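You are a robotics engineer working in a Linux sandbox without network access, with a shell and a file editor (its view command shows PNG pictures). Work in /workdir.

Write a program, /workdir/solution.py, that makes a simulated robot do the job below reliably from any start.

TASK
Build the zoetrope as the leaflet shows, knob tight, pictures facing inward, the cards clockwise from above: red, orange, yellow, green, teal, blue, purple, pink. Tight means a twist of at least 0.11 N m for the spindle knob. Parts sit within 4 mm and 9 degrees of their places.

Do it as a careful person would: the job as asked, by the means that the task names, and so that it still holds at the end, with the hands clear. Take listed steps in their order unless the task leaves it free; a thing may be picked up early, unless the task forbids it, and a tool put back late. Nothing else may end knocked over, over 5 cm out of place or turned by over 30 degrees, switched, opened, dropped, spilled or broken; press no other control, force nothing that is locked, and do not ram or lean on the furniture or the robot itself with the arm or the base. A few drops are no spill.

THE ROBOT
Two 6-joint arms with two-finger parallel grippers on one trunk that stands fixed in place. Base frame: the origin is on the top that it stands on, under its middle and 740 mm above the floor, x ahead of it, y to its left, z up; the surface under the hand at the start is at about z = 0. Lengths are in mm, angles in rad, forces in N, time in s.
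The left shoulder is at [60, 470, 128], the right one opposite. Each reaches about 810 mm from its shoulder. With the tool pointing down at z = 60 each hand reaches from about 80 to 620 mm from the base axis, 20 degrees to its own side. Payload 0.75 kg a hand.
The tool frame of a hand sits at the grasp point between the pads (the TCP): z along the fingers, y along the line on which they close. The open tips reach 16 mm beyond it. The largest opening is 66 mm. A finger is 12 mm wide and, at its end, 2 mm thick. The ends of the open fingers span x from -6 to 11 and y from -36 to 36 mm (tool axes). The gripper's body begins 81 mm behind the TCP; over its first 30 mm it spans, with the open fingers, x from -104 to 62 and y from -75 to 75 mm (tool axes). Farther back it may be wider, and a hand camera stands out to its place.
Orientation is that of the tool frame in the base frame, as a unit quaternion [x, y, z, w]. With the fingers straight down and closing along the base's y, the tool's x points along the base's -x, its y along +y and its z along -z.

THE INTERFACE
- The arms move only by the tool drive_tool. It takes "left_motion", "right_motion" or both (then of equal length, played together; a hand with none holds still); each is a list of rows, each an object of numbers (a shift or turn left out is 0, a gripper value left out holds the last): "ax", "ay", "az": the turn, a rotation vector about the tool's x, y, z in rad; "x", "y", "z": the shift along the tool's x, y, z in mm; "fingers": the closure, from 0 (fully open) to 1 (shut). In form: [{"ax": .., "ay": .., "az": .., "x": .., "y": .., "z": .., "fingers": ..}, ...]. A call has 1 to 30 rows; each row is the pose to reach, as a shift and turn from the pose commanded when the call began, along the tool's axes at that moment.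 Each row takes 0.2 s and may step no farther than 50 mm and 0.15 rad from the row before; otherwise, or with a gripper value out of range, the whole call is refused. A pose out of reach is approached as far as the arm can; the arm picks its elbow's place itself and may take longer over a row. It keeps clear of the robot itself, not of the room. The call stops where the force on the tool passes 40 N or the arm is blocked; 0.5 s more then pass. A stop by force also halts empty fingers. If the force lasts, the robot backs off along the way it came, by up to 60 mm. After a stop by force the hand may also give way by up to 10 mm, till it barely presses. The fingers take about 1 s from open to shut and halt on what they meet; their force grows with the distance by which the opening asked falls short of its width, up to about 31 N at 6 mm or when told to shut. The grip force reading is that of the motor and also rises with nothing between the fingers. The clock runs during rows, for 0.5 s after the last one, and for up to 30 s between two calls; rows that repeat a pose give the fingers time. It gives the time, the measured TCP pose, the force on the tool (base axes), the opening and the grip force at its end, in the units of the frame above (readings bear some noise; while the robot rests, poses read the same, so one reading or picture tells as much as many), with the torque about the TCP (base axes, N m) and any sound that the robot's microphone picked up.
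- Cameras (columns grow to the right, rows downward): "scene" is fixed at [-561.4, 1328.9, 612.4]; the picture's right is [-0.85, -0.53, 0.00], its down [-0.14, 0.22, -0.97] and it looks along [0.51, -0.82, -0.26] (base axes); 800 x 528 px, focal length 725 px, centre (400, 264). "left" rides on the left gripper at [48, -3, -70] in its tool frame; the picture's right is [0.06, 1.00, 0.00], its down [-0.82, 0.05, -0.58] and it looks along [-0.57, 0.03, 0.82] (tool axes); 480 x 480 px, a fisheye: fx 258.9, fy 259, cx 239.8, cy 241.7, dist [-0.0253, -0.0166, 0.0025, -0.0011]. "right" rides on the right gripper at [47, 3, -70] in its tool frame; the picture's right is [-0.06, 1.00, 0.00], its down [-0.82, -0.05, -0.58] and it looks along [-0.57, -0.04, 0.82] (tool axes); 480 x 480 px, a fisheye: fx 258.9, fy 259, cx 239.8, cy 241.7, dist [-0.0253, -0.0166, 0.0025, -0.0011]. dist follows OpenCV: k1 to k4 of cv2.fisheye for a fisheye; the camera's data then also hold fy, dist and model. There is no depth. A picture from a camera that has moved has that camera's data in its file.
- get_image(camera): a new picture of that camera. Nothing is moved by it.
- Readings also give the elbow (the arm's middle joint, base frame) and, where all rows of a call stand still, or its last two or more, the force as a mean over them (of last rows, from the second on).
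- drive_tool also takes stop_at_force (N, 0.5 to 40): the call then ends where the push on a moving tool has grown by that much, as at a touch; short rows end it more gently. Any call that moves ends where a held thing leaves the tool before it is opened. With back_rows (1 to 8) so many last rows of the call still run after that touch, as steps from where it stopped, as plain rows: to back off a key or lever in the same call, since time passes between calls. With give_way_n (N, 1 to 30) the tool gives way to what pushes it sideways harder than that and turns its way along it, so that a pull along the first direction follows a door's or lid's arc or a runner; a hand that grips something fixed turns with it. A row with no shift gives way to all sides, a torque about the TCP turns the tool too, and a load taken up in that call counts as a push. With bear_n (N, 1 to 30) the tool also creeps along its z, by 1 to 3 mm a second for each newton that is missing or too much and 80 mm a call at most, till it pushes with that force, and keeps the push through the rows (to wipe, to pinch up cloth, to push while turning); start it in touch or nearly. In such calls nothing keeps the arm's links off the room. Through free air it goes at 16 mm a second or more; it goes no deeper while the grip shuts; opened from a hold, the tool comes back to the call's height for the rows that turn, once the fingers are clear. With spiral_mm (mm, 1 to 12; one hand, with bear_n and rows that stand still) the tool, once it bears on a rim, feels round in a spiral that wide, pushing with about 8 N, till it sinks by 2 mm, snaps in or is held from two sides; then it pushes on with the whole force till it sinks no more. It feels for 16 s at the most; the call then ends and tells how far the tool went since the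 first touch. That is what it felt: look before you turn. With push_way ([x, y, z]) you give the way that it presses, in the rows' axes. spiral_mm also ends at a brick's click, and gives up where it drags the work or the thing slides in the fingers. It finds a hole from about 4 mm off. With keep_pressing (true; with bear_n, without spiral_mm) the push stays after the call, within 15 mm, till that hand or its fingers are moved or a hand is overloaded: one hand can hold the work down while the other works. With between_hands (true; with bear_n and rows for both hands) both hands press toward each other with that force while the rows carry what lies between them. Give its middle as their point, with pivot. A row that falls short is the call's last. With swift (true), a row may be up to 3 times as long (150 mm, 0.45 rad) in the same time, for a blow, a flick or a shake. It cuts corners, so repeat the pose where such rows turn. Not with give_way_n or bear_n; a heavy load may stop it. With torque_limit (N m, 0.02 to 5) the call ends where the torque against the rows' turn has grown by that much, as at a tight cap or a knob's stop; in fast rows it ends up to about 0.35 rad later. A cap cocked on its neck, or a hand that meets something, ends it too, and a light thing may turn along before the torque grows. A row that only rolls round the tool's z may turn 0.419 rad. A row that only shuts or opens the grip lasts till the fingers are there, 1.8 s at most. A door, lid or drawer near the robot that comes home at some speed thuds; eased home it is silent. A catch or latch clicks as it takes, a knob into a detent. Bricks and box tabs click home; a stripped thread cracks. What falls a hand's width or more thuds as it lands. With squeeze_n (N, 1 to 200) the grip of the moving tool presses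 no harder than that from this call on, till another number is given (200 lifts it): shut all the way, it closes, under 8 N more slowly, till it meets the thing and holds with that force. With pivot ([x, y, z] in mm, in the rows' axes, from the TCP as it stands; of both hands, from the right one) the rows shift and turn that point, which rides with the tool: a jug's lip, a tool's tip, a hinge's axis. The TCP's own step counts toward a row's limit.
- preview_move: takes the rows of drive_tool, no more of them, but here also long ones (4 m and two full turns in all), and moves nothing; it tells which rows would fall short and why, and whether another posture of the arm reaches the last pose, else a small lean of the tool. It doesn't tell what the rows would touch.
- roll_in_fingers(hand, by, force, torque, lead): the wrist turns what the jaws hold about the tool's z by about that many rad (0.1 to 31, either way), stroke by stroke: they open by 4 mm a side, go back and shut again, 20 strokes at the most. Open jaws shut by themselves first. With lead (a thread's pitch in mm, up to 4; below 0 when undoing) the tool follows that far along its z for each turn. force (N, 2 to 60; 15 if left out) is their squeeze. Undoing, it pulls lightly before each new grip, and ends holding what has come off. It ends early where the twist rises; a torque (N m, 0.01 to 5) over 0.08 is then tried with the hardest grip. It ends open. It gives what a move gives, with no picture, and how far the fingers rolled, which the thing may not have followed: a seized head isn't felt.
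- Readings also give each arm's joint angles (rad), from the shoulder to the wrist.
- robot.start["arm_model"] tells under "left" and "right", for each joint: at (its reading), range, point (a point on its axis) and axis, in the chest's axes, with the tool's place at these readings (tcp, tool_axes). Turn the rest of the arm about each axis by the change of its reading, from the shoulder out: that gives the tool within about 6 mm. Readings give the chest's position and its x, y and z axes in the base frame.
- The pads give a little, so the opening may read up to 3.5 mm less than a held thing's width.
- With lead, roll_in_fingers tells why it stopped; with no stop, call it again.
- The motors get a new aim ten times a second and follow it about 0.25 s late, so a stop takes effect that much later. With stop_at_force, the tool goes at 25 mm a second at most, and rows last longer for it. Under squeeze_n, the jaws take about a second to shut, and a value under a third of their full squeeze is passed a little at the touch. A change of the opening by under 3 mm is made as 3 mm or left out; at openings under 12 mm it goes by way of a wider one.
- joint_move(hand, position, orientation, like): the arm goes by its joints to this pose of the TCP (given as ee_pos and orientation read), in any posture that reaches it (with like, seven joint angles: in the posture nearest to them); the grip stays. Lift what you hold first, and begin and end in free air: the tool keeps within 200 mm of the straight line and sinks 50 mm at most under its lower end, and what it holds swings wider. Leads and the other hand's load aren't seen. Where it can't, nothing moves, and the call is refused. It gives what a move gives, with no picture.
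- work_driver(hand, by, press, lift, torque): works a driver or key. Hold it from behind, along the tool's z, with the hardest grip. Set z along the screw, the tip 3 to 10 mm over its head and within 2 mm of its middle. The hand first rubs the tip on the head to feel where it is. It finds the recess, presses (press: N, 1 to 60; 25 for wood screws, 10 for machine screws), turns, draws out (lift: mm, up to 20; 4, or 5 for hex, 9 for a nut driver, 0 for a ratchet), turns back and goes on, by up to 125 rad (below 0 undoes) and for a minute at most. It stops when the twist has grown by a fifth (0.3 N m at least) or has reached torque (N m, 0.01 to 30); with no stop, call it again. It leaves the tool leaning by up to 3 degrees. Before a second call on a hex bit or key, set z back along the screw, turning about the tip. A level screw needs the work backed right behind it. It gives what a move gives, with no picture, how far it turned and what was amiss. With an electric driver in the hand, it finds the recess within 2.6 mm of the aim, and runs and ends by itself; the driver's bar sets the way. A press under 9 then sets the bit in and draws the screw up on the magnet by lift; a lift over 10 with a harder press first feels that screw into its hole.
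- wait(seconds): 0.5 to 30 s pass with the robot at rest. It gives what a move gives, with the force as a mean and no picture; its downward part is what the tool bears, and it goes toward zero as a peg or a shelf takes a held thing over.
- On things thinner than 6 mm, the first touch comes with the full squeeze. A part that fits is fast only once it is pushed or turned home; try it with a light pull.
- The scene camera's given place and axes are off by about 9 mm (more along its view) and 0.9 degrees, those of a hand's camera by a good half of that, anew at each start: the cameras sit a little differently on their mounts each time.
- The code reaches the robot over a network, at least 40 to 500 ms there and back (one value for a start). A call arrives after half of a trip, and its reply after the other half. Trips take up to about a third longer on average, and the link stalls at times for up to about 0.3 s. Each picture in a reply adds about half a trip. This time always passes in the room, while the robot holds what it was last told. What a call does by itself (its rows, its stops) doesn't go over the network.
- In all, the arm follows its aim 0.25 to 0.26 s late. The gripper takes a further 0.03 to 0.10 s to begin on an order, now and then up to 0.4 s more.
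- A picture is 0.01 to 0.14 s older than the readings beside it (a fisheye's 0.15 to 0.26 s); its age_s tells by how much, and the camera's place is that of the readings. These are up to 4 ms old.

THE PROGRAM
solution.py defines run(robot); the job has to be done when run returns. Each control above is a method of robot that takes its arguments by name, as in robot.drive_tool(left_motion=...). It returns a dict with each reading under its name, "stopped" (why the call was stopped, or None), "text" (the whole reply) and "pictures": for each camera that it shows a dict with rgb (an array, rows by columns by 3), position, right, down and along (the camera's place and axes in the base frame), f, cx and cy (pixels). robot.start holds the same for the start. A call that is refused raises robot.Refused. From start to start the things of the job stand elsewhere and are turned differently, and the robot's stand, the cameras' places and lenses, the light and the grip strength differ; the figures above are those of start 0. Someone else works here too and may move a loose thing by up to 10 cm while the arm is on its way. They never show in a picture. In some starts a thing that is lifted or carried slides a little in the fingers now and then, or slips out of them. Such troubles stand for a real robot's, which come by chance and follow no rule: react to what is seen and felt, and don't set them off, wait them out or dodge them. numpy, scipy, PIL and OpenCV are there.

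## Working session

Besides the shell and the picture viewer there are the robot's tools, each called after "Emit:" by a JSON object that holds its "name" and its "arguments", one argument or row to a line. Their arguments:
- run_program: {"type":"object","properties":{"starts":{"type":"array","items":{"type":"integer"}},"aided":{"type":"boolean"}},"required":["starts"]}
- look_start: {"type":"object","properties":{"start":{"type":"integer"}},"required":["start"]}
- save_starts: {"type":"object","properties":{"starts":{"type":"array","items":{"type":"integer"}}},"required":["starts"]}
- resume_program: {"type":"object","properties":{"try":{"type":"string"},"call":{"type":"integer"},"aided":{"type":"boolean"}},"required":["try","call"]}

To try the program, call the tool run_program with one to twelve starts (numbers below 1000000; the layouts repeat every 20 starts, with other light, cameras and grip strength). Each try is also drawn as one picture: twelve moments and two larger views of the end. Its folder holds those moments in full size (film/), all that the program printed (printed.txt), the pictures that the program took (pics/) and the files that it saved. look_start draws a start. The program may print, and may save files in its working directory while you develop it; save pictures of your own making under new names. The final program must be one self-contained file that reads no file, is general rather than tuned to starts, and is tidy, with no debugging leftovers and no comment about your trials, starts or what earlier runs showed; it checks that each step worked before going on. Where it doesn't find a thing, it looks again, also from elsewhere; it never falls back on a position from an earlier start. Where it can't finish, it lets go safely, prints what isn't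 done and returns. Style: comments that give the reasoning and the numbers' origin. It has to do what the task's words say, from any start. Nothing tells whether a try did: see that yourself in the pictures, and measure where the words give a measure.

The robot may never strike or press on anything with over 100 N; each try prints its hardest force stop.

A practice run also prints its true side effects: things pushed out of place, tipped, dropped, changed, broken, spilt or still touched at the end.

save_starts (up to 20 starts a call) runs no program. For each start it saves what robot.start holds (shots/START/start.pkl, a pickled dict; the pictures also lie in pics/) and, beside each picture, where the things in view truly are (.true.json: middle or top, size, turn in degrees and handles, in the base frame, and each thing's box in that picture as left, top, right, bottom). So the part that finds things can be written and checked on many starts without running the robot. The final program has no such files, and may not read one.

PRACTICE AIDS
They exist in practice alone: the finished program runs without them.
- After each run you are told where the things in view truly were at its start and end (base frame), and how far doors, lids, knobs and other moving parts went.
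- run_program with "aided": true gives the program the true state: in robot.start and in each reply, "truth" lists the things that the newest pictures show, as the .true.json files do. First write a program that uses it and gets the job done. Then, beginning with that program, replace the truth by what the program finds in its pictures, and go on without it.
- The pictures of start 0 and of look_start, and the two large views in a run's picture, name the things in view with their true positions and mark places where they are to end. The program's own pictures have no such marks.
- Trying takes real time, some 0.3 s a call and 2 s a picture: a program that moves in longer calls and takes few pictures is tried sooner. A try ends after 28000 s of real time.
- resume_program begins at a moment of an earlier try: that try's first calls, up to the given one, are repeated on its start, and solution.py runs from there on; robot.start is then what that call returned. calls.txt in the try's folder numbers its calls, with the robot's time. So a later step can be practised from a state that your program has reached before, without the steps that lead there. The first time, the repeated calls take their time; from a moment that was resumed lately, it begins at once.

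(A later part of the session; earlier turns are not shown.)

```bash
cd /workdir; cat > sum.py <<'E'
import json,pickle,numpy as np
for i in range(20):
    s=pickle.load(open(f'shots/{i}/start.pkl','rb'))
    t={}
    for c in ('scene','left','right'):
        for th in json.load(open(f'shots/{i}/pics/000_{c}.true.json'))['things']:
            t[th['name']]=th
    print('==',i,'L',s['left_ee_pos'],s['left_orientation'],'R',s['right_ee_pos'],s['right_orientation'],'chest',s['chest position'],'scene',s['pictures']['scene']['position'], 'sh',s['arm_model']['left']['point'][1])
    for n,th in t.items():
        print('   ',n,th['centre'],th['size'],th['yaw'],th['tilt'],{k:v for k,v in th.items() if k not in('name','centre','size','yaw','tilt','foot_top_z','box')})
E
python3 sum.py
```

```text
== 0 L [349.3, 41.2, 220.2] [0.004, 1.0, 0.007, -0.006] R [273.1, -224.9, 308.0] [-0.002, 1.0, -0.005, -0.004] chest [-0.2, 0.1, 128.0] scene [-561.4 1328.9  612.4] sh [60.0, 470.0, 0.0]
    bearing collar [252.0, -110.0, 15.0] [24.0, 23.0, 16.0] 69.0 0 {}
    slotted turntable [285.0, 259.0, 22.0] [144.0, 144.0, 30.0] 104.0 0 {}
    red picture card [433.0, 161.0, 49.0] [44.0, 3.0, 80.0] -90.0 1 {}
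    orange picture card [348.0, -199.0, 49.0] [44.0, 3.0, 80.0] -90.0 1 {}
    yellow picture card [433.0, -184.0, 49.0] [44.0, 3.0, 80.0] -90.0 1 {}
    green picture card [433.0, 91.0, 49.0] [44.0, 3.0, 80.0] -90.0 1 {}
    teal picture card [348.0, -284.0, 49.0] [44.0, 3.0, 80.0] -90.0 1 {}
    blue picture card [433.0, -324.0, 49.0] [44.0, 3.0, 80.0] -90.0 1 {}
    purple picture card [433.0, 231.0, 49.0] [44.0, 3.0, 80.0] -90.0 1 {}
    pink picture card [433.0, -254.0, 49.0] [44.0, 3.0, 80.0] -90.0 1 {}
    spindle stand [358.0, -49.0, 45.0] [90.0, 90.0, 76.0] -90.0 0 {}
    zoetrope kit board [348.0, -49.0, 13.0] [680.0, 260.0, 25.0] -90.0 0 {}
    zoetrope leaflet [627.0, -104.0, 133.0] [420.0, 193.0, 265.0] -84.0 0 {}
== 1 L [336.6, 104.1, 256.1] [0.003, 1.0, 0.006, -0.006] R [365.7, -199.8, 221.7] [-0.003, 1.0, -0.005, -0.006] chest [0.0, 0.0, 128.0] scene [ 27.6 774.1 330.7] sh [60.0, 470.0, 0.0]
    bearing collar [135.0, -113.0, 8.0] [24.0, 23.0, 16.0] 36.0 0 {}
    slotted turntable [264.0, 150.0, 22.0] [144.0, 144.0, 30.0] -115.0 0 {}
    red picture card [433.0, 161.0, 49.0] [44.0, 3.0, 80.0] -90.0 1 {}
    orange picture card [348.0, -199.0, 49.0] [44.0, 3.0, 80.0] -90.0 1 {}
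    yellow picture card [433.0, -184.0, 49.0] [44.0, 3.0, 80.0] -90.0 1 {}
    green picture card [433.0, 91.0, 49.0] [44.0, 3.0, 80.0] -90.0 1 {}
    teal picture card [348.0, -284.0, 49.0] [44.0, 3.0, 80.0] -90.0 1 {}
    blue picture card [433.0, -324.0, 49.0] [44.0, 3.0, 80.0] -90.0 1 {}
    purple picture card [433.0, 231.0, 49.0] [44.0, 3.0, 80.0] -90.0 1 {}
    pink picture card [433.0, -254.0, 49.0] [44.0, 3.0, 80.0] -90.0 1 {}
    spindle knob [275.0, -103.0, 14.0] [27.0, 27.0, 14.0] 178.0 0 {}
    spindle stand [358.0, -49.0, 45.0] [90.0, 90.0, 76.0] -90.0 0 {}
    zoetrope kit board [348.0, -49.0, 13.0] [680.0, 260.0, 25.0] -90.0 0 {}
    zoetrope leaflet [653.0, -136.0, 133.0] [420.0, 193.0, 265.0] -94.0 0 {}
== 2 L [343.3, 78.5, 220.9] [0.003, 1.0, 0.007, -0.004] R [329.1, -257.1, 243.4] [-0.002, 1.0, -0.005, -0.006] chest [0.0, -0.1, 128.0] scene [ 12.6  16.2 985.5] sh [60.0, 470.0, 0.0]
    bearing collar [209.0, -67.0, 15.0] [24.0, 23.0, 16.0] -21.0 0 {}
    slotted turntable [250.0, 272.0, 22.0] [144.0, 144.0, 30.0] 2.0 0 {}
    red picture card [383.0, 161.0, 49.0] [44.0, 3.0, 80.0] -90.0 1 {}
    orange picture card [298.0, -199.0, 49.0] [44.0, 3.0, 80.0] -90.0 1 {}
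    yellow picture card [383.0, -184.0, 49.0] [44.0, 3.0, 80.0] -90.0 1 {}
    green picture card [383.0, 91.0, 49.0] [44.0, 3.0, 80.0] -90.0 1 {}
    teal picture card [298.0, -284.0, 49.0] [44.0, 3.0, 80.0] -90.0 1 {}
    blue picture card [383.0, -324.0, 49.0] [44.0, 3.0, 80.0] -90.0 1 {}
    purple picture card [383.0, 231.0, 49.0] [44.0, 3.0, 80.0] -90.0 1 {}
    pink picture card [383.0, -254.0, 49.0] [44.0, 3.0, 80.0] -90.0 1 {}
    spindle knob [173.0, -219.0, 14.0] [27.0, 27.0, 14.0] -122.0 0 {}
    spindle stand [308.0, -49.0, 45.0] [90.0, 90.0, 76.0] -90.0 0 {}
    zoetrope kit board [298.0, -49.0, 13.0] [680.0, 260.0, 25.0] -90.0 0 {}
    zoetrope leaflet [603.0, 17.0, 133.0] [420.0, 193.0, 265.0] -85.0 0 {}
== 3 L [350.4, 40.6, 220.1] [0.002, 1.0, 0.008, -0.005] R [321.1, -267.1, 259.7] [-0.002, 1.0, -0.004, -0.005] chest [-0.1, 0.1, 128.1] scene [192.  771.2 528.6] sh [60.0, 470.0, 0.0]
    bearing collar [149.0, -152.0, 8.0] [24.0, 23.0, 16.0] 46.0 0 {}
    slotted turntable [296.0, 233.0, 22.0] [144.0, 144.0, 30.0] 17.0 0 {}
    red picture card [433.0, 161.0, 49.0] [44.0, 3.0, 80.0] -90.0 1 {}
    orange picture card [348.0, -199.0, 49.0] [44.0, 3.0, 80.0] -90.0 1 {}
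    yellow picture card [433.0, -184.0, 49.0] [44.0, 3.0, 80.0] -90.0 1 {}
    green picture card [433.0, 91.0, 49.0] [44.0, 3.0, 80.0] -90.0 1 {}
    teal picture card [348.0, -284.0, 49.0] [44.0, 3.0, 80.0] -90.0 1 {}
    blue picture card [433.0, -324.0, 49.0] [44.0, 3.0, 80.0] -90.0 1 {}
    purple picture card [433.0, 231.0, 49.0] [44.0, 3.0, 80.0] -90.0 1 {}
    pink picture card [433.0, -254.0, 49.0] [44.0, 3.0, 80.0] -90.0 1 {}
    spindle knob [381.0, -384.0, 14.0] [27.0, 27.0, 14.0] -20.0 0 {}
    spindle stand [358.0, -49.0, 45.0] [90.0, 90.0, 76.0] -90.0 0 {}
    zoetrope kit board [348.0, -49.0, 13.0] [680.0, 260.0, 25.0] -90.0 0 {}
    zoetrope leaflet [619.0, 75.0, 133.0] [420.0, 193.0, 265.0] -96.0 0 {}
== 4 L [346.4, 62.5, 220.9] [0.003, 1.0, 0.006, -0.004] R [358.8, -212.7, 222.0] [-0.003, 1.0, -0.005, -0.005] chest [0.0, -0.1, 127.9] scene [-539.8  581.7  808.2] sh [60.0, 470.0, 0.0]
    bearing collar [211.0, -168.0, 13.0] [24.0, 23.0, 16.0] -104.0 26 {}
    slotted turntable [306.0, 122.0, 22.0] [144.0, 144.0, 30.0] 34.0 0 {}
    red picture card [433.0, 161.0, 49.0] [44.0, 3.0, 80.0] -90.0 1 {}
    orange picture card [348.0, -199.0, 49.0] [44.0, 3.0, 80.0] -90.0 1 {}
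    yellow picture card [433.0, -184.0, 49.0] [44.0, 3.0, 80.0] -90.0 1 {}
    green picture card [433.0, 91.0, 49.0] [44.0, 3.0, 80.0] -90.0 1 {}
    teal picture card [348.0, -284.0, 49.0] [44.0, 3.0, 80.0] -90.0 1 {}
    blue picture card [433.0, -324.0, 49.0] [44.0, 3.0, 80.0] -90.0 1 {}
    purple picture card [433.0, 231.0, 49.0] [44.0, 3.0, 80.0] -90.0 1 {}
    pink picture card [433.0, -254.0, 49.0] [44.0, 3.0, 80.0] -90.0 1 {}
    spindle knob [475.0, -325.0, 14.0] [27.0, 27.0, 14.0] -132.0 0 {}
    spindle stand [358.0, -49.0, 45.0] [90.0, 90.0, 76.0] -90.0 0 {}
    zoetrope kit board [348.0, -49.0, 13.0] [680.0, 260.0, 25.0] -90.0 0 {}
    zoetrope leaflet [648.0, -51.0, 133.0] [420.0, 193.0, 265.0] -81.0 0 {}
== 5 L [347.0, 59.5, 220.3] [0.003, 1.0, 0.007, -0.004] R [297.2, -191.5, 291.0] [-0.002, 1.0, -0.007, -0.004] chest [0.2, -0.1, 128.0] scene [ 85.1 747.6 454.4] sh [60.0, 470.0, 0.0]
    bearing collar [162.0, -183.0, 8.0] [24.0, 23.0, 16.0] -127.0 0 {}
    slotted turntable [261.0, 179.0, 22.0] [144.0, 144.0, 30.0] 140.0 0 {}
    red picture card [433.0, 161.0, 49.0] [44.0, 3.0, 80.0] -90.0 1 {}
    orange picture card [348.0, -199.0, 49.0] [44.0, 3.0, 80.0] -90.0 1 {}
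    yellow picture card [433.0, -184.0, 49.0] [44.0, 3.0, 80.0] -90.0 1 {}
    green picture card [433.0, 91.0, 49.0] [44.0, 3.0, 80.0] -90.0 1 {}
    teal picture card [348.0, -284.0, 49.0] [44.0, 3.0, 80.0] -90.0 1 {}
    blue picture card [433.0, -324.0, 49.0] [44.0, 3.0, 80.0] -90.0 1 {}
    purple picture card [433.0, 231.0, 49.0] [44.0, 3.0, 80.0] -90.0 1 {}
    pink picture card [433.0, -254.0, 49.0] [44.0, 3.0, 80.0] -90.0 1 {}
    spindle knob [273.0, -118.0, 14.0] [27.0, 27.0, 14.0] 104.0 0 {}
    spindle stand [358.0, -49.0, 45.0] [90.0, 90.0, 76.0] -90.0 0 {}
    zoetrope kit board [348.0, -49.0, 13.0] [680.0, 260.0, 25.0] -90.0 0 {}
    zoetrope leaflet [608.0, 8.0, 133.0] [420.0, 193.0, 265.0] -88.0 0 {}
== 6 L [345.3, 72.8, 220.6] [0.003, 1.0, 0.007, -0.004] R [368.6, -194.5, 221.8] [-0.003, 1.0, -0.005, -0.004] chest [-0.0, 0.1, 127.9] scene [121.2 746.8 447.9] sh [60.0, 470.0, 0.0]
    bearing collar [222.0, -131.0, 15.0] [24.0, 23.0, 16.0] 47.0 0 {}
    slotted turntable [252.0, 188.0, 22.0] [144.0, 144.0, 30.0] 120.0 0 {}
    red picture card [433.0, 161.0, 49.0] [44.0, 3.0, 80.0] -90.0 1 {}
    orange picture card [348.0, -199.0, 49.0] [44.0, 3.0, 80.0] -90.0 1 {}
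    yellow picture card [433.0, -184.0, 49.0] [44.0, 3.0, 80.0] -90.0 1 {}
    green picture card [433.0, 91.0, 49.0] [44.0, 3.0, 80.0] -90.0 1 {}
    teal picture card [348.0, -284.0, 49.0] [44.0, 3.0, 80.0] -90.0 1 {}
    blue picture card [433.0, -324.0, 49.0] [44.0, 3.0, 80.0] -90.0 1 {}
    purple picture card [433.0, 231.0, 49.0] [44.0, 3.0, 80.0] -90.0 1 {}
    pink picture card [433.0, -254.0, 49.0] [44.0, 3.0, 80.0] -90.0 1 {}
    spindle knob [212.0, 7.0, 11.0] [27.0, 27.0, 14.0] 74.0 40 {}
    spindle stand [358.0, -49.0, 45.0] [90.0, 90.0, 76.0] -90.0 0 {}
    zoetrope kit board [348.0, -49.0, 13.0] [680.0, 260.0, 25.0] -90.0 0 {}
    zoetrope leaflet [633.0, 58.0, 133.0] [420.0, 193.0, 265.0] -89.0 0 {}
== 7 L [346.5, 66.1, 220.4] [0.002, 1.0, 0.006, -0.004] R [292.9, -197.7, 264.9] [-0.003, 1.0, -0.004, -0.004] chest [-0.0, -0.1, 128.0] scene [121.7 735.9 447.5] sh [60.0, 470.0, 0.0]
    bearing collar [144.0, -52.0, 8.0] [24.0, 23.0, 16.0] -139.0 0 {}
    slotted turntable [245.0, 132.0, 22.0] [144.0, 144.0, 30.0] 103.0 0 {}
    red picture card [433.0, 161.0, 49.0] [44.0, 3.0, 80.0] -90.0 1 {}
    orange picture card [348.0, -199.0, 49.0] [44.0, 3.0, 80.0] -90.0 1 {}
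    yellow picture card [433.0, -184.0, 49.0] [44.0, 3.0, 80.0] -90.0 1 {}
    green picture card [433.0, 91.0, 49.0] [44.0, 3.0, 80.0] -90.0 1 {}
    teal picture card [348.0, -284.0, 49.0] [44.0, 3.0, 80.0] -90.0 1 {}
    blue picture card [433.0, -324.0, 49.0] [44.0, 3.0, 80.0] -90.0 1 {}
    purple picture card [433.0, 231.0, 49.0] [44.0, 3.0, 80.0] -90.0 1 {}
    pink picture card [433.0, -254.0, 49.0] [44.0, 3.0, 80.0] -90.0 1 {}
    spindle knob [271.0, -193.0, 14.0] [27.0, 27.0, 14.0] 1.0 0 {}
    spindle stand [358.0, -49.0, 45.0] [90.0, 90.0, 76.0] -90.0 0 {}
    zoetrope kit board [348.0, -49.0, 13.0] [680.0, 260.0, 25.0] -90.0 0 {}
    zoetrope leaflet [636.0, -33.0, 133.0] [420.0, 193.0, 265.0] -93.0 0 {}
== 8 L [281.5, 61.9, 273.3] [0.003, 1.0, 0.006, -0.003] R [275.9, -221.7, 310.1] [-0.002, 1.0, -0.006, -0.004] chest [-0.2, 0.0, 127.9] scene [ -64.4 1087.3  558.2] sh [60.0, 470.0, 0.0]
    bearing collar [157.0, -163.0, 8.0] [24.0, 23.0, 16.0] 150.0 0 {}
    slotted turntable [269.0, 170.0, 22.0] [144.0, 144.0, 30.0] -80.0 0 {}
    red picture card [433.0, 161.0, 49.0] [44.0, 3.0, 80.0] -90.0 1 {}
    orange picture card [348.0, -199.0, 49.0] [44.0, 3.0, 80.0] -90.0 1 {}
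    yellow picture card [433.0, -184.0, 49.0] [44.0, 3.0, 80.0] -90.0 1 {}
    green picture card [433.0, 91.0, 49.0] [44.0, 3.0, 80.0] -90.0 1 {}
    teal picture card [348.0, -284.0, 49.0] [44.0, 3.0, 80.0] -90.0 1 {}
    blue picture card [433.0, -324.0, 49.0] [44.0, 3.0, 80.0] -90.0 1 {}
    purple picture card [433.0, 231.0, 49.0] [44.0, 3.0, 80.0] -90.0 1 {}
    pink picture card [433.0, -254.0, 49.0] [44.0, 3.0, 80.0] -90.0 1 {}
    spindle knob [476.0, -203.0, 14.0] [27.0, 27.0, 14.0] -29.0 0 {}
    spindle stand [358.0, -49.0, 45.0] [90.0, 90.0, 76.0] -90.0 0 {}
    zoetrope kit board [348.0, -49.0, 13.0] [680.0, 260.0, 25.0] -90.0 0 {}
    zoetrope leaflet [639.0, 69.0, 133.0] [420.0, 193.0, 265.0] -92.0 0 {}
== 9 L [341.6, 84.2, 220.5] [0.003, 1.0, 0.007, -0.005] R [282.7, -212.7, 298.4] [-0.002, 1.0, -0.006, -0.004] chest [-0.1, -0.1, 128.1] scene [ 239.9 1085.3  468.8] sh [60.0, 470.0, 0.0]
    bearing collar [267.0, -125.0, 15.0] [24.0, 23.0, 16.0] -107.0 0 {}
    slotted turntable [316.0, 120.0, 22.0] [144.0, 144.0, 30.0] -46.0 0 {}
    red picture card [433.0, 161.0, 49.0] [44.0, 3.0, 80.0] -90.0 1 {}
    orange picture card [348.0, -199.0, 49.0] [44.0, 3.0, 80.0] -90.0 1 {}
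    yellow picture card [433.0, -184.0, 49.0] [44.0, 3.0, 80.0] -90.0 1 {}
    green picture card [433.0, 91.0, 49.0] [44.0, 3.0, 80.0] -90.0 1 {}
    teal picture card [348.0, -284.0, 49.0] [44.0, 3.0, 80.0] -90.0 1 {}
    blue picture card [433.0, -324.0, 49.0] [44.0, 3.0, 80.0] -90.0 1 {}
    purple picture card [433.0, 231.0, 49.0] [44.0, 3.0, 80.0] -90.0 1 {}
    pink picture card [433.0, -254.0, 49.0] [44.0, 3.0, 80.0] -90.0 1 {}
    spindle knob [369.0, -336.0, 14.0] [27.0, 27.0, 14.0] -87.0 0 {}
    spindle stand [358.0, -49.0, 45.0] [90.0, 90.0, 76.0] -90.0 0 {}
    zoetrope kit board [348.0, -49.0, 13.0] [680.0, 260.0, 25.0] -90.0 0 {}
    zoetrope leaflet [642.0, -71.0, 133.0] [420.0, 193.0, 265.0] -101.0 0 {}
== 10 L [338.9, 95.5, 220.7] [0.003, 1.0, 0.006, -0.004] R [380.0, -254.8, 221.9] [-0.002, 1.0, -0.005, -0.006] chest [-0.0, 0.1, 128.1] scene [ -55.6  285.3 1346.5] sh [60.0, 470.0, 0.0]
    bearing collar [247.0, -83.0, 15.0] [24.0, 23.0, 16.0] -99.0 0 {}
    slotted turntable [311.0, 263.0, 22.0] [144.0, 144.0, 30.0] 111.0 0 {}
    red picture card [433.0, 161.0, 49.0] [44.0, 3.0, 80.0] -90.0 1 {}
    orange picture card [348.0, -199.0, 49.0] [44.0, 3.0, 80.0] -90.0 1 {}
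    yellow picture card [433.0, -184.0, 49.0] [44.0, 3.0, 80.0] -90.0 1 {}
    green picture card [433.0, 91.0, 49.0] [44.0, 3.0, 80.0] -90.0 1 {}
    teal picture card [348.0, -284.0, 49.0] [44.0, 3.0, 80.0] -90.0 1 {}
    blue picture card [433.0, -324.0, 49.0] [44.0, 3.0, 80.0] -90.0 1 {}
    purple picture card [433.0, 231.0, 49.0] [44.0, 3.0, 80.0] -90.0 1 {}
    pink picture card [433.0, -254.0, 49.0] [44.0, 3.0, 80.0] -90.0 1 {}
    spindle knob [436.0, -395.0, 11.0] [27.0, 27.0, 14.0] -144.0 44 {}
    spindle stand [358.0, -49.0, 45.0] [90.0, 90.0, 76.0] -90.0 0 {}
    zoetrope kit board [348.0, -49.0, 13.0] [680.0, 260.0, 25.0] -90.0 0 {}
    zoetrope leaflet [632.0, 3.0, 133.0] [420.0, 193.0, 265.0] -85.0 0 {}
== 11 L [343.6, 75.9, 220.7] [0.003, 1.0, 0.007, -0.005] R [282.1, -213.1, 323.7] [-0.002, 1.0, -0.005, -0.004] chest [-0.1, 0.0, 127.9] scene [ 67.2 732.  365.4] sh [60.0, 470.0, 0.0]
    bearing collar [225.0, -174.0, 15.0] [24.0, 23.0, 16.0] 48.0 0 {}
    slotted turntable [309.0, 198.0, 22.0] [144.0, 144.0, 30.0] -5.0 0 {}
    red picture card [433.0, 161.0, 49.0] [44.0, 3.0, 80.0] -90.0 1 {}
    orange picture card [348.0, -199.0, 49.0] [44.0, 3.0, 80.0] -90.0 1 {}
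    yellow picture card [433.0, -184.0, 49.0] [44.0, 3.0, 80.0] -90.0 1 {}
    green picture card [433.0, 91.0, 49.0] [44.0, 3.0, 80.0] -90.0 1 {}
    teal picture card [348.0, -284.0, 49.0] [44.0, 3.0, 80.0] -90.0 1 {}
    blue picture card [433.0, -324.0, 49.0] [44.0, 3.0, 80.0] -90.0 1 {}
    purple picture card [433.0, 231.0, 49.0] [44.0, 3.0, 80.0] -90.0 1 {}
    pink picture card [433.0, -254.0, 49.0] [44.0, 3.0, 80.0] -90.0 1 {}
    spindle knob [311.0, -176.0, 14.0] [27.0, 27.0, 14.0] -86.0 0 {}
    spindle stand [358.0, -49.0, 45.0] [90.0, 90.0, 76.0] -90.0 0 {}
    zoetrope kit board [348.0, -49.0, 13.0] [680.0, 260.0, 25.0] -90.0 0 {}
    zoetrope leaflet [634.0, -21.0, 133.0] [420.0, 193.0, 265.0] -92.0 0 {}
== 12 L [336.4, 103.5, 220.8] [0.003, 1.0, 0.006, -0.006] R [311.5, -166.3, 285.8] [-0.004, 1.0, -0.004, -0.004] chest [0.2, -0.0, 128.1] scene [214.9 851.2 315.8] sh [60.0, 470.0, 0.0]
    bearing collar [137.0, -70.0, 8.0] [24.0, 23.0, 16.0] 68.0 0 {}
    slotted turntable [320.0, 271.0, 22.0] [144.0, 144.0, 30.0] -171.0 0 {}
    red picture card [433.0, 161.0, 49.0] [44.0, 3.0, 80.0] -90.0 1 {}
    orange picture card [348.0, -199.0, 49.0] [44.0, 3.0, 80.0] -90.0 1 {}
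    yellow picture card [433.0, -184.0, 49.0] [44.0, 3.0, 80.0] -90.0 1 {}
    green picture card [433.0, 91.0, 49.0] [44.0, 3.0, 80.0] -90.0 1 {}
    teal picture card [348.0, -284.0, 49.0] [44.0, 3.0, 80.0] -90.0 1 {}
    blue picture card [433.0, -324.0, 49.0] [44.0, 3.0, 80.0] -90.0 1 {}
    purple picture card [433.0, 231.0, 49.0] [44.0, 3.0, 80.0] -90.0 1 {}
    pink picture card [433.0, -254.0, 49.0] [44.0, 3.0, 80.0] -90.0 1 {}
    spindle knob [280.0, -53.0, 14.0] [27.0, 27.0, 14.0] 98.0 0 {}
    spindle stand [358.0, -49.0, 45.0] [90.0, 90.0, 76.0] -90.0 0 {}
    zoetrope kit board [348.0, -49.0, 13.0] [680.0, 260.0, 25.0] -90.0 0 {}
    zoetrope leaflet [639.0, -21.0, 133.0] [420.0, 193.0, 265.0] -98.0 0 {}
== 13 L [337.0, 103.7, 220.9] [0.003, 1.0, 0.007, -0.004] R [303.8, -179.4, 268.3] [-0.002, 1.0, -0.004, -0.004] chest [-0.1, -0.0, 127.8] scene [ 87.4 814.4 359.7] sh [60.0, 470.0, 0.0]
    bearing collar [129.0, -139.0, 8.0] [24.0, 23.0, 16.0] 149.0 0 {}
    slotted turntable [286.0, 173.0, 22.0] [144.0, 144.0, 30.0] 139.0 0 {}
    red picture card [433.0, 161.0, 49.0] [44.0, 3.0, 80.0] -90.0 1 {}
    orange picture card [348.0, -199.0, 49.0] [44.0, 3.0, 80.0] -90.0 1 {}
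    yellow picture card [433.0, -184.0, 49.0] [44.0, 3.0, 80.0] -90.0 1 {}
    green picture card [433.0, 91.0, 49.0] [44.0, 3.0, 80.0] -90.0 1 {}
    teal picture card [348.0, -284.0, 49.0] [44.0, 3.0, 80.0] -90.0 1 {}
    blue picture card [433.0, -324.0, 49.0] [44.0, 3.0, 80.0] -90.0 1 {}
    purple picture card [433.0, 231.0, 49.0] [44.0, 3.0, 80.0] -90.0 1 {}
    pink picture card [433.0, -254.0, 49.0] [44.0, 3.0, 80.0] -90.0 1 {}
    spindle knob [282.0, -26.0, 14.0] [27.0, 27.0, 14.0] 12.0 0 {}
    spindle stand [358.0, -49.0, 45.0] [90.0, 90.0, 76.0] -90.0 0 {}
    zoetrope kit board [348.0, -49.0, 13.0] [680.0, 260.0, 25.0] -90.0 0 {}
    zoetrope leaflet [638.0, 54.0, 133.0] [420.0, 193.0, 265.0] -94.0 0 {}
== 14 L [338.3, 97.6, 221.0] [0.003, 1.0, 0.006, -0.004] R [384.7, -327.5, 261.0] [-0.002, 1.0, -0.002, -0.007] chest [-0.2, -0.0, 128.1] scene [-370.7  470.6  445.5] sh [60.0, 470.0, 0.0]
    bearing collar [209.0, -167.0, 12.0] [24.0, 23.0, 16.0] 130.0 23 {}
    slotted turntable [275.0, 151.0, 22.0] [144.0, 144.0, 30.0] 142.0 0 {}
    red picture card [433.0, 161.0, 49.0] [44.0, 3.0, 80.0] -90.0 1 {}
    orange picture card [348.0, -199.0, 49.0] [44.0, 3.0, 80.0] -90.0 1 {}
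    yellow picture card [433.0, -184.0, 49.0] [44.0, 3.0, 80.0] -90.0 1 {}
    green picture card [433.0, 91.0, 49.0] [44.0, 3.0, 80.0] -90.0 1 {}
    teal picture card [348.0, -284.0, 49.0] [44.0, 3.0, 80.0] -90.0 1 {}
    blue picture card [433.0, -324.0, 49.0] [44.0, 3.0, 80.0] -90.0 1 {}
    purple picture card [433.0, 231.0, 49.0] [44.0, 3.0, 80.0] -90.0 1 {}
    pink picture card [433.0, -254.0, 49.0] [44.0, 3.0, 80.0] -90.0 1 {}
    spindle knob [297.0, -241.0, 14.0] [27.0, 27.0, 14.0] -81.0 0 {}
    spindle stand [358.0, -49.0, 45.0] [90.0, 90.0, 76.0] -90.0 0 {}
    zoetrope kit board [348.0, -49.0, 13.0] [680.0, 260.0, 25.0] -90.0 0 {}
    zoetrope leaflet [611.0, -140.0, 133.0] [420.0, 193.0, 265.0] -86.0 0 {}
== 15 L [345.3, 73.7, 220.5] [0.002, 1.0, 0.007, -0.004] R [287.4, -206.8, 314.9] [-0.002, 1.0, -0.006, -0.003] chest [0.0, 0.1, 128.0] scene [-731.5 1736.   684.8] sh [60.0, 470.0, 0.0]
    bearing collar [166.0, -84.0, 8.0] [24.0, 23.0, 16.0] -139.0 0 {}
    slotted turntable [256.0, 165.0, 22.0] [144.0, 144.0, 30.0] -34.0 0 {}
    red picture card [433.0, 161.0, 49.0] [44.0, 3.0, 80.0] -90.0 1 {}
    orange picture card [348.0, -199.0, 49.0] [44.0, 3.0, 80.0] -90.0 1 {}
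    yellow picture card [433.0, -184.0, 49.0] [44.0, 3.0, 80.0] -90.0 1 {}
    green picture card [433.0, 91.0, 49.0] [44.0, 3.0, 80.0] -90.0 1 {}
    teal picture card [348.0, -284.0, 49.0] [44.0, 3.0, 80.0] -90.0 1 {}
    blue picture card [433.0, -324.0, 49.0] [44.0, 3.0, 80.0] -90.0 1 {}
    purple picture card [433.0, 231.0, 49.0] [44.0, 3.0, 80.0] -90.0 1 {}
    pink picture card [433.0, -254.0, 49.0] [44.0, 3.0, 80.0] -90.0 1 {}
    spindle knob [291.0, -345.0, 14.0] [27.0, 27.0, 14.0] -97.0 0 {}
    spindle stand [358.0, -49.0, 45.0] [90.0, 90.0, 76.0] -90.0 0 {}
    zoetrope kit board [348.0, -49.0, 13.0] [680.0, 260.0, 25.0] -90.0 0 {}
    zoetrope leaflet [602.0, 33.0, 133.0] [420.0, 193.0, 265.0] -88.0 0 {}
== 16 L [345.5, 70.1, 220.2] [0.003, 1.0, 0.007, -0.004] R [402.5, -257.7, 221.6] [-0.002, 1.0, -0.004, -0.006] chest [0.1, 0.0, 128.1] scene [-403.4 -467.8  521.2] sh [60.0, 470.0, 0.0]
    bearing collar [182.0, -133.0, 15.0] [24.0, 23.0, 16.0] -90.0 0 {}
    slotted turntable [256.0, 266.0, 22.0] [144.0, 144.0, 30.0] 30.0 0 {}
    red picture card [383.0, 161.0, 49.0] [44.0, 3.0, 80.0] -90.0 1 {}
    orange picture card [298.0, -199.0, 49.0] [44.0, 3.0, 80.0] -90.0 1 {}
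    yellow picture card [383.0, -184.0, 49.0] [44.0, 3.0, 80.0] -90.0 1 {}
    green picture card [383.0, 91.0, 49.0] [44.0, 3.0, 80.0] -90.0 1 {}
    teal picture card [298.0, -284.0, 49.0] [44.0, 3.0, 80.0] -90.0 1 {}
    blue picture card [383.0, -324.0, 49.0] [44.0, 3.0, 80.0] -90.0 1 {}
    purple picture card [383.0, 231.0, 49.0] [44.0, 3.0, 80.0] -90.0 1 {}
    pink picture card [383.0, -254.0, 49.0] [44.0, 3.0, 80.0] -90.0 1 {}
    spindle knob [414.0, -133.0, 14.0] [27.0, 27.0, 14.0] 171.0 0 {}
    spindle stand [308.0, -49.0, 45.0] [90.0, 90.0, 76.0] -90.0 0 {}
    zoetrope kit board [298.0, -49.0, 13.0] [680.0, 260.0, 25.0] -90.0 0 {}
    zoetrope leaflet [572.0, -1.0, 133.0] [420.0, 193.0, 265.0] -97.0 0 {}
== 17 L [336.9, 102.7, 221.2] [0.002, 1.0, 0.006, -0.004] R [352.6, -222.4, 222.1] [-0.004, 1.0, -0.003, -0.005] chest [-0.1, -0.0, 128.0] scene [-299.8  655.8  327.7] sh [60.0, 470.0, 0.0]
    bearing collar [153.0, -94.0, 8.0] [24.0, 23.0, 16.0] -25.0 0 {}
    slotted turntable [244.0, 163.0, 22.0] [144.0, 144.0, 30.0] 160.0 0 {}
    red picture card [433.0, 161.0, 49.0] [44.0, 3.0, 80.0] -90.0 1 {}
    orange picture card [348.0, -199.0, 49.0] [44.0, 3.0, 80.0] -90.0 1 {}
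    yellow picture card [433.0, -184.0, 49.0] [44.0, 3.0, 80.0] -90.0 1 {}
    green picture card [433.0, 91.0, 49.0] [44.0, 3.0, 80.0] -90.0 1 {}
    teal picture card [348.0, -284.0, 49.0] [44.0, 3.0, 80.0] -90.0 1 {}
    blue picture card [433.0, -324.0, 49.0] [44.0, 3.0, 80.0] -90.0 1 {}
    purple picture card [433.0, 231.0, 49.0] [44.0, 3.0, 80.0] -90.0 1 {}
    pink picture card [433.0, -254.0, 49.0] [44.0, 3.0, 80.0] -90.0 1 {}
    spindle knob [236.0, 25.0, 14.0] [27.0, 27.0, 14.0] 163.0 0 {}
    spindle stand [358.0, -49.0, 45.0] [90.0, 90.0, 76.0] -90.0 0 {}
    zoetrope kit board [348.0, -49.0, 13.0] [680.0, 260.0, 25.0] -90.0 0 {}
    zoetrope leaflet [636.0, -168.0, 133.0] [420.0, 193.0, 265.0] -85.0 0 {}
== 18 L [322.0, 142.5, 221.2] [0.003, 1.0, 0.006, -0.004] R [317.3, -152.1, 221.5] [-0.002, 1.0, -0.005, -0.006] chest [0.0, 0.1, 127.8] scene [-333.3  617.9  480.6] sh [60.0, 470.0, 0.0]
    bearing collar [110.0, -82.0, 8.0] [24.0, 23.0, 16.0] 85.0 0 {}
    slotted turntable [230.0, 240.0, 22.0] [144.0, 144.0, 30.0] 72.0 0 {}
    red picture card [383.0, 161.0, 49.0] [44.0, 3.0, 80.0] -90.0 1 {}
    orange picture card [298.0, -199.0, 49.0] [44.0, 3.0, 80.0] -90.0 1 {}
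    yellow picture card [383.0, -184.0, 49.0] [44.0, 3.0, 80.0] -90.0 1 {}
    green picture card [383.0, 91.0, 49.0] [44.0, 3.0, 80.0] -90.0 1 {}
    teal picture card [298.0, -284.0, 49.0] [44.0, 3.0, 80.0] -90.0 1 {}
    blue picture card [383.0, -324.0, 49.0] [44.0, 3.0, 80.0] -90.0 1 {}
    purple picture card [383.0, 231.0, 49.0] [44.0, 3.0, 80.0] -90.0 1 {}
    pink picture card [383.0, -254.0, 49.0] [44.0, 3.0, 80.0] -90.0 1 {}
    spindle knob [218.0, 54.0, 14.0] [27.0, 27.0, 14.0] -87.0 0 {}
    spindle stand [308.0, -49.0, 45.0] [90.0, 90.0, 76.0] -90.0 0 {}
    zoetrope kit board [298.0, -49.0, 13.0] [680.0, 260.0, 25.0] -90.0 0 {}
    zoetrope leaflet [565.0, 61.0, 133.0] [420.0, 193.0, 265.0] -88.0 0 {}
== 19 L [346.5, 65.2, 220.0] [0.002, 1.0, 0.007, -0.005] R [349.9, -227.5, 242.8] [-0.003, 1.0, -0.004, -0.005] chest [0.1, -0.1, 128.1] scene [117.4 741.6 424.8] sh [60.0, 470.0, 0.0]
    bearing collar [168.0, -106.0, 8.0] [24.0, 23.0, 16.0] 169.0 0 {}
    slotted turntable [327.0, 136.0, 22.0] [144.0, 144.0, 30.0] -108.0 0 {}
    red picture card [433.0, 161.0, 49.0] [44.0, 3.0, 80.0] -90.0 1 {}
    orange picture card [348.0, -199.0, 49.0] [44.0, 3.0, 80.0] -90.0 1 {}
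    yellow picture card [433.0, -184.0, 49.0] [44.0, 3.0, 80.0] -90.0 1 {}
    green picture card [433.0, 91.0, 49.0] [44.0, 3.0, 80.0] -90.0 1 {}
    teal picture card [348.0, -284.0, 49.0] [44.0, 3.0, 80.0] -90.0 1 {}
    blue picture card [433.0, -324.0, 49.0] [44.0, 3.0, 80.0] -90.0 1 {}
    purple picture card [433.0, 231.0, 49.0] [44.0, 3.0, 80.0] -90.0 1 {}
    pink picture card [433.0, -254.0, 49.0] [44.0, 3.0, 80.0] -90.0 1 {}
    spindle knob [477.0, -140.0, 14.0] [27.0, 27.0, 14.0] 11.0 0 {}
    spindle stand [358.0, -49.0, 45.0] [90.0, 90.0, 76.0] -90.0 0 {}
    zoetrope kit board [348.0, -49.0, 13.0] [680.0, 260.0, 25.0] -90.0 0 {}
    zoetrope leaflet [644.0, -135.0, 133.0] [420.0, 193.0, 265.0] -100.0 0 {}
```

```bash
cd /workdir; cat > mont.py <<'E'
import sys
from PIL import Image
def mont(files,out,cols,scale=1):
    ims=[Image.open(f).convert('RGB') for f in files]
    w=max(i.width for i in ims);h=max(i.height for i in ims)
    rows=(len(ims)+cols-1)//cols
    M=Image.new('RGB',(w*cols,h*rows))
    for k,i in enumerate(ims): M.paste(i,((k%cols)*w,(k//cols)*h))
    if scale!=1: M=M.resize((int(M.width*scale),int(M.height*scale)),Image.LANCZOS)
    M.save(out)
if __name__=='__main__':
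    mont(sys.argv[4:],sys.argv[1],int(sys.argv[2]),float(sys.argv[3]))
E
mkdir -p v; python3 mont.py v/a.png 2 1 shots/{1,2,3,5}/pics/000_scene.png;  python3 mont.py v/b.png 3 1 shots/{1,2,3}/pics/000_left.png shots/{1,2,3}/pics/000_right.png
```

```text
(no output)
```

View /workdir/v/a.png

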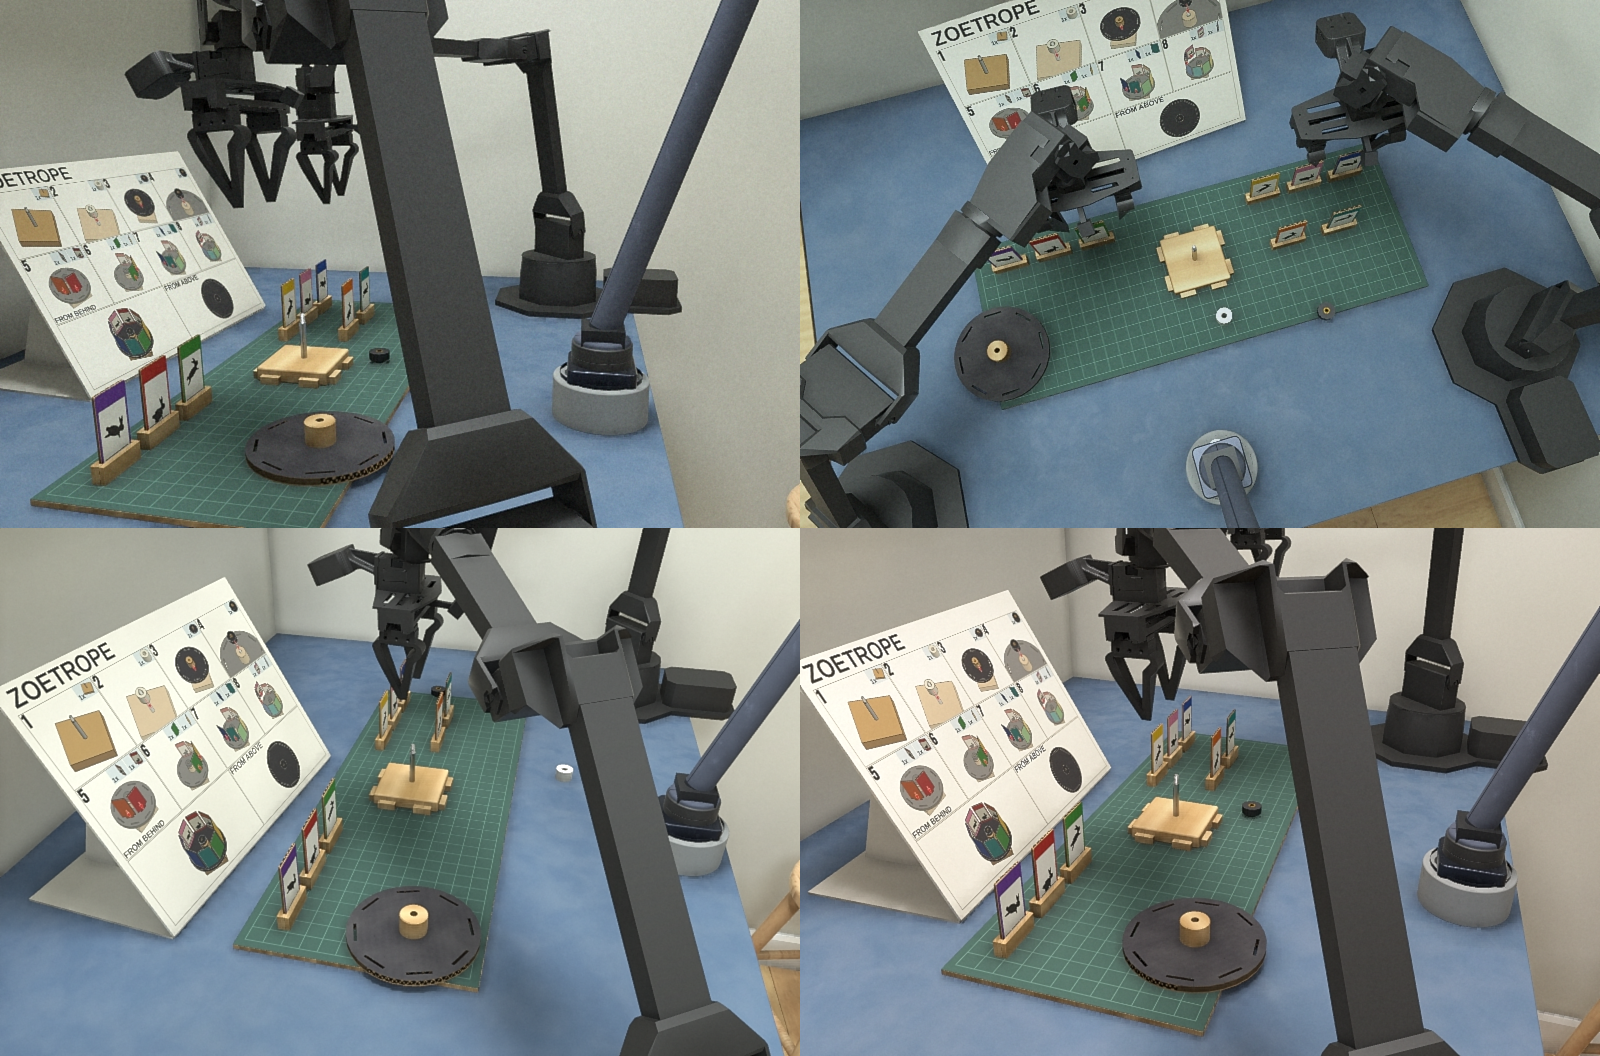

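View /workdir/v/b.png

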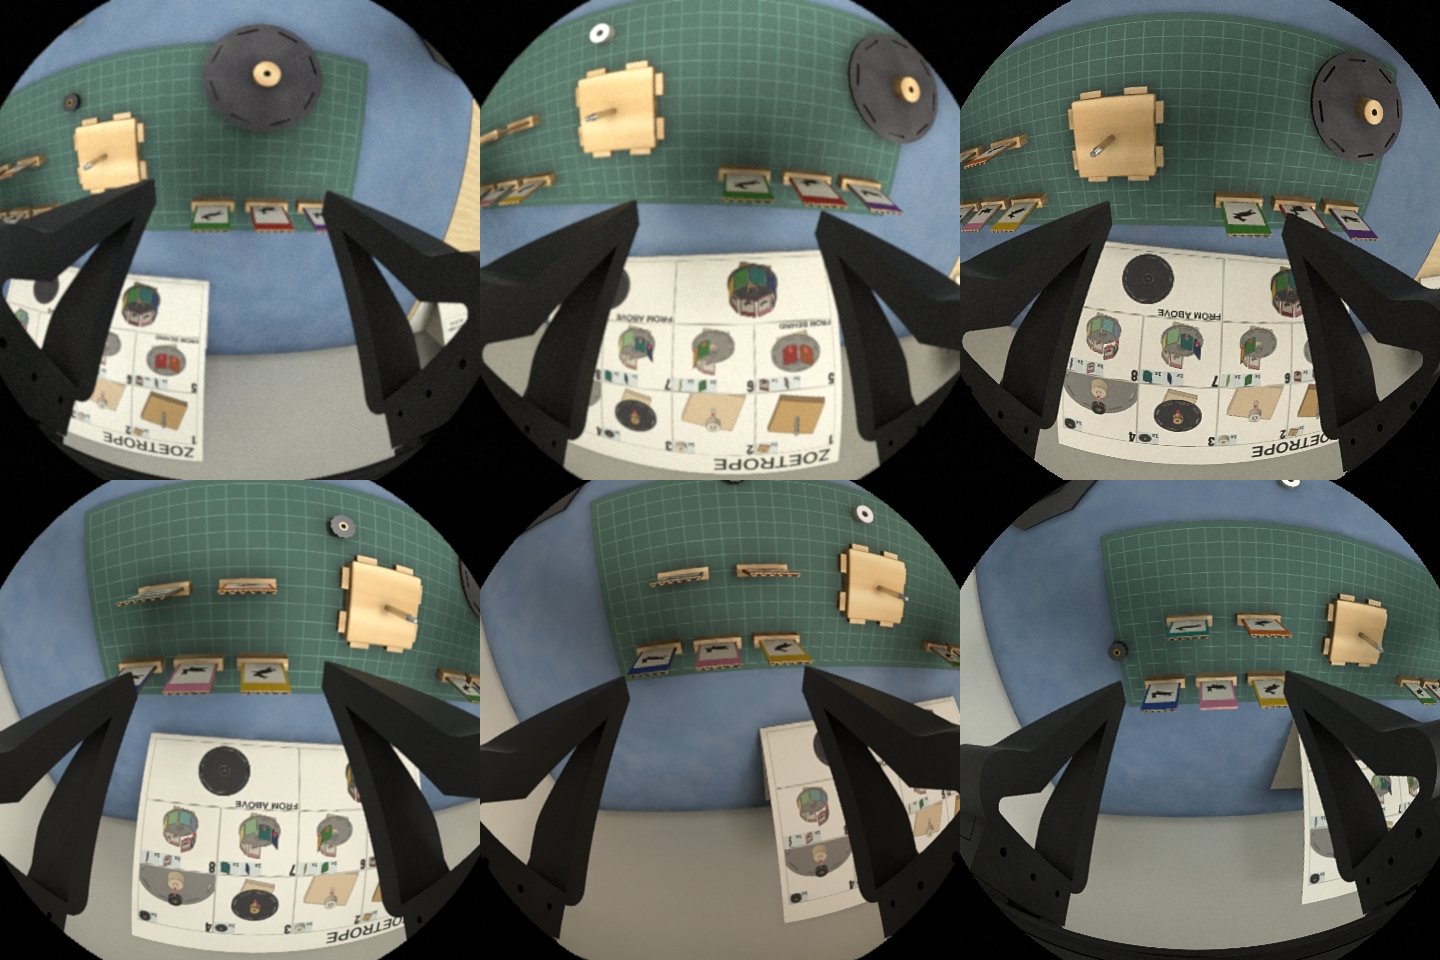

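Emit:
{"name": "look_start", "arguments": {
  "start": 1
}}

```text
time_s: 0.0
left_ee_pos: [336.6, 104.1, 256.1]
left_orientation: [0.003, 1.0, 0.006, -0.006]
left_ft_force: [-0.3, -0.1, 1.1]
left_torque: [0.04, -0.01, 0.03]
left_grip_width: 66.1
left_finger_force: 0.1
left_joint angles: [0.923, 0.4, 0.0, 0.922, 0.002, 1.838, 0.918]
left_elbow: [163.0, 333.0, 381.1]
right_ee_pos: [365.7, -199.8, 221.7]
right_orientation: [-0.003, 1.0, -0.005, -0.006]
right_ft_force: [0.2, -0.1, -0.4]
right_torque: [-0.02, -0.01, 0.0]
right_grip_width: 66.1
right_finger_force: 0.1
right_joint angles: [0.724, 0.176, 0.0, 1.365, 0.0, 1.616, 0.717]
right_elbow: [144.0, -396.1, 413.1]
chest position: [0.0, 0.0, 128.0]
chest axes: [[1.0, 0.0, 0.0], [0.0, 1.0, 0.0], [0.0, 0.0, 1.0]]
pictures: runs/002_start1/pics/000_scene.png, runs/002_start1/pics/000_right.png, runs/002_start1/pics/000_left.png
```

```bash
cd /workdir; python3 -c "
from PIL import Image
i=Image.open('shots/3/pics/000_scene.png').crop((0,30,350,420)).resize((1400,1560),Image.LANCZOS);i.save('v/a.png')
"; python3 mont.py v/b.png 4 0.6 shots/{4,6,7,8,9,10,11,12,13,14,15,16,17,18,19}/pics/000_scene.png
```

```text
(no output)
```

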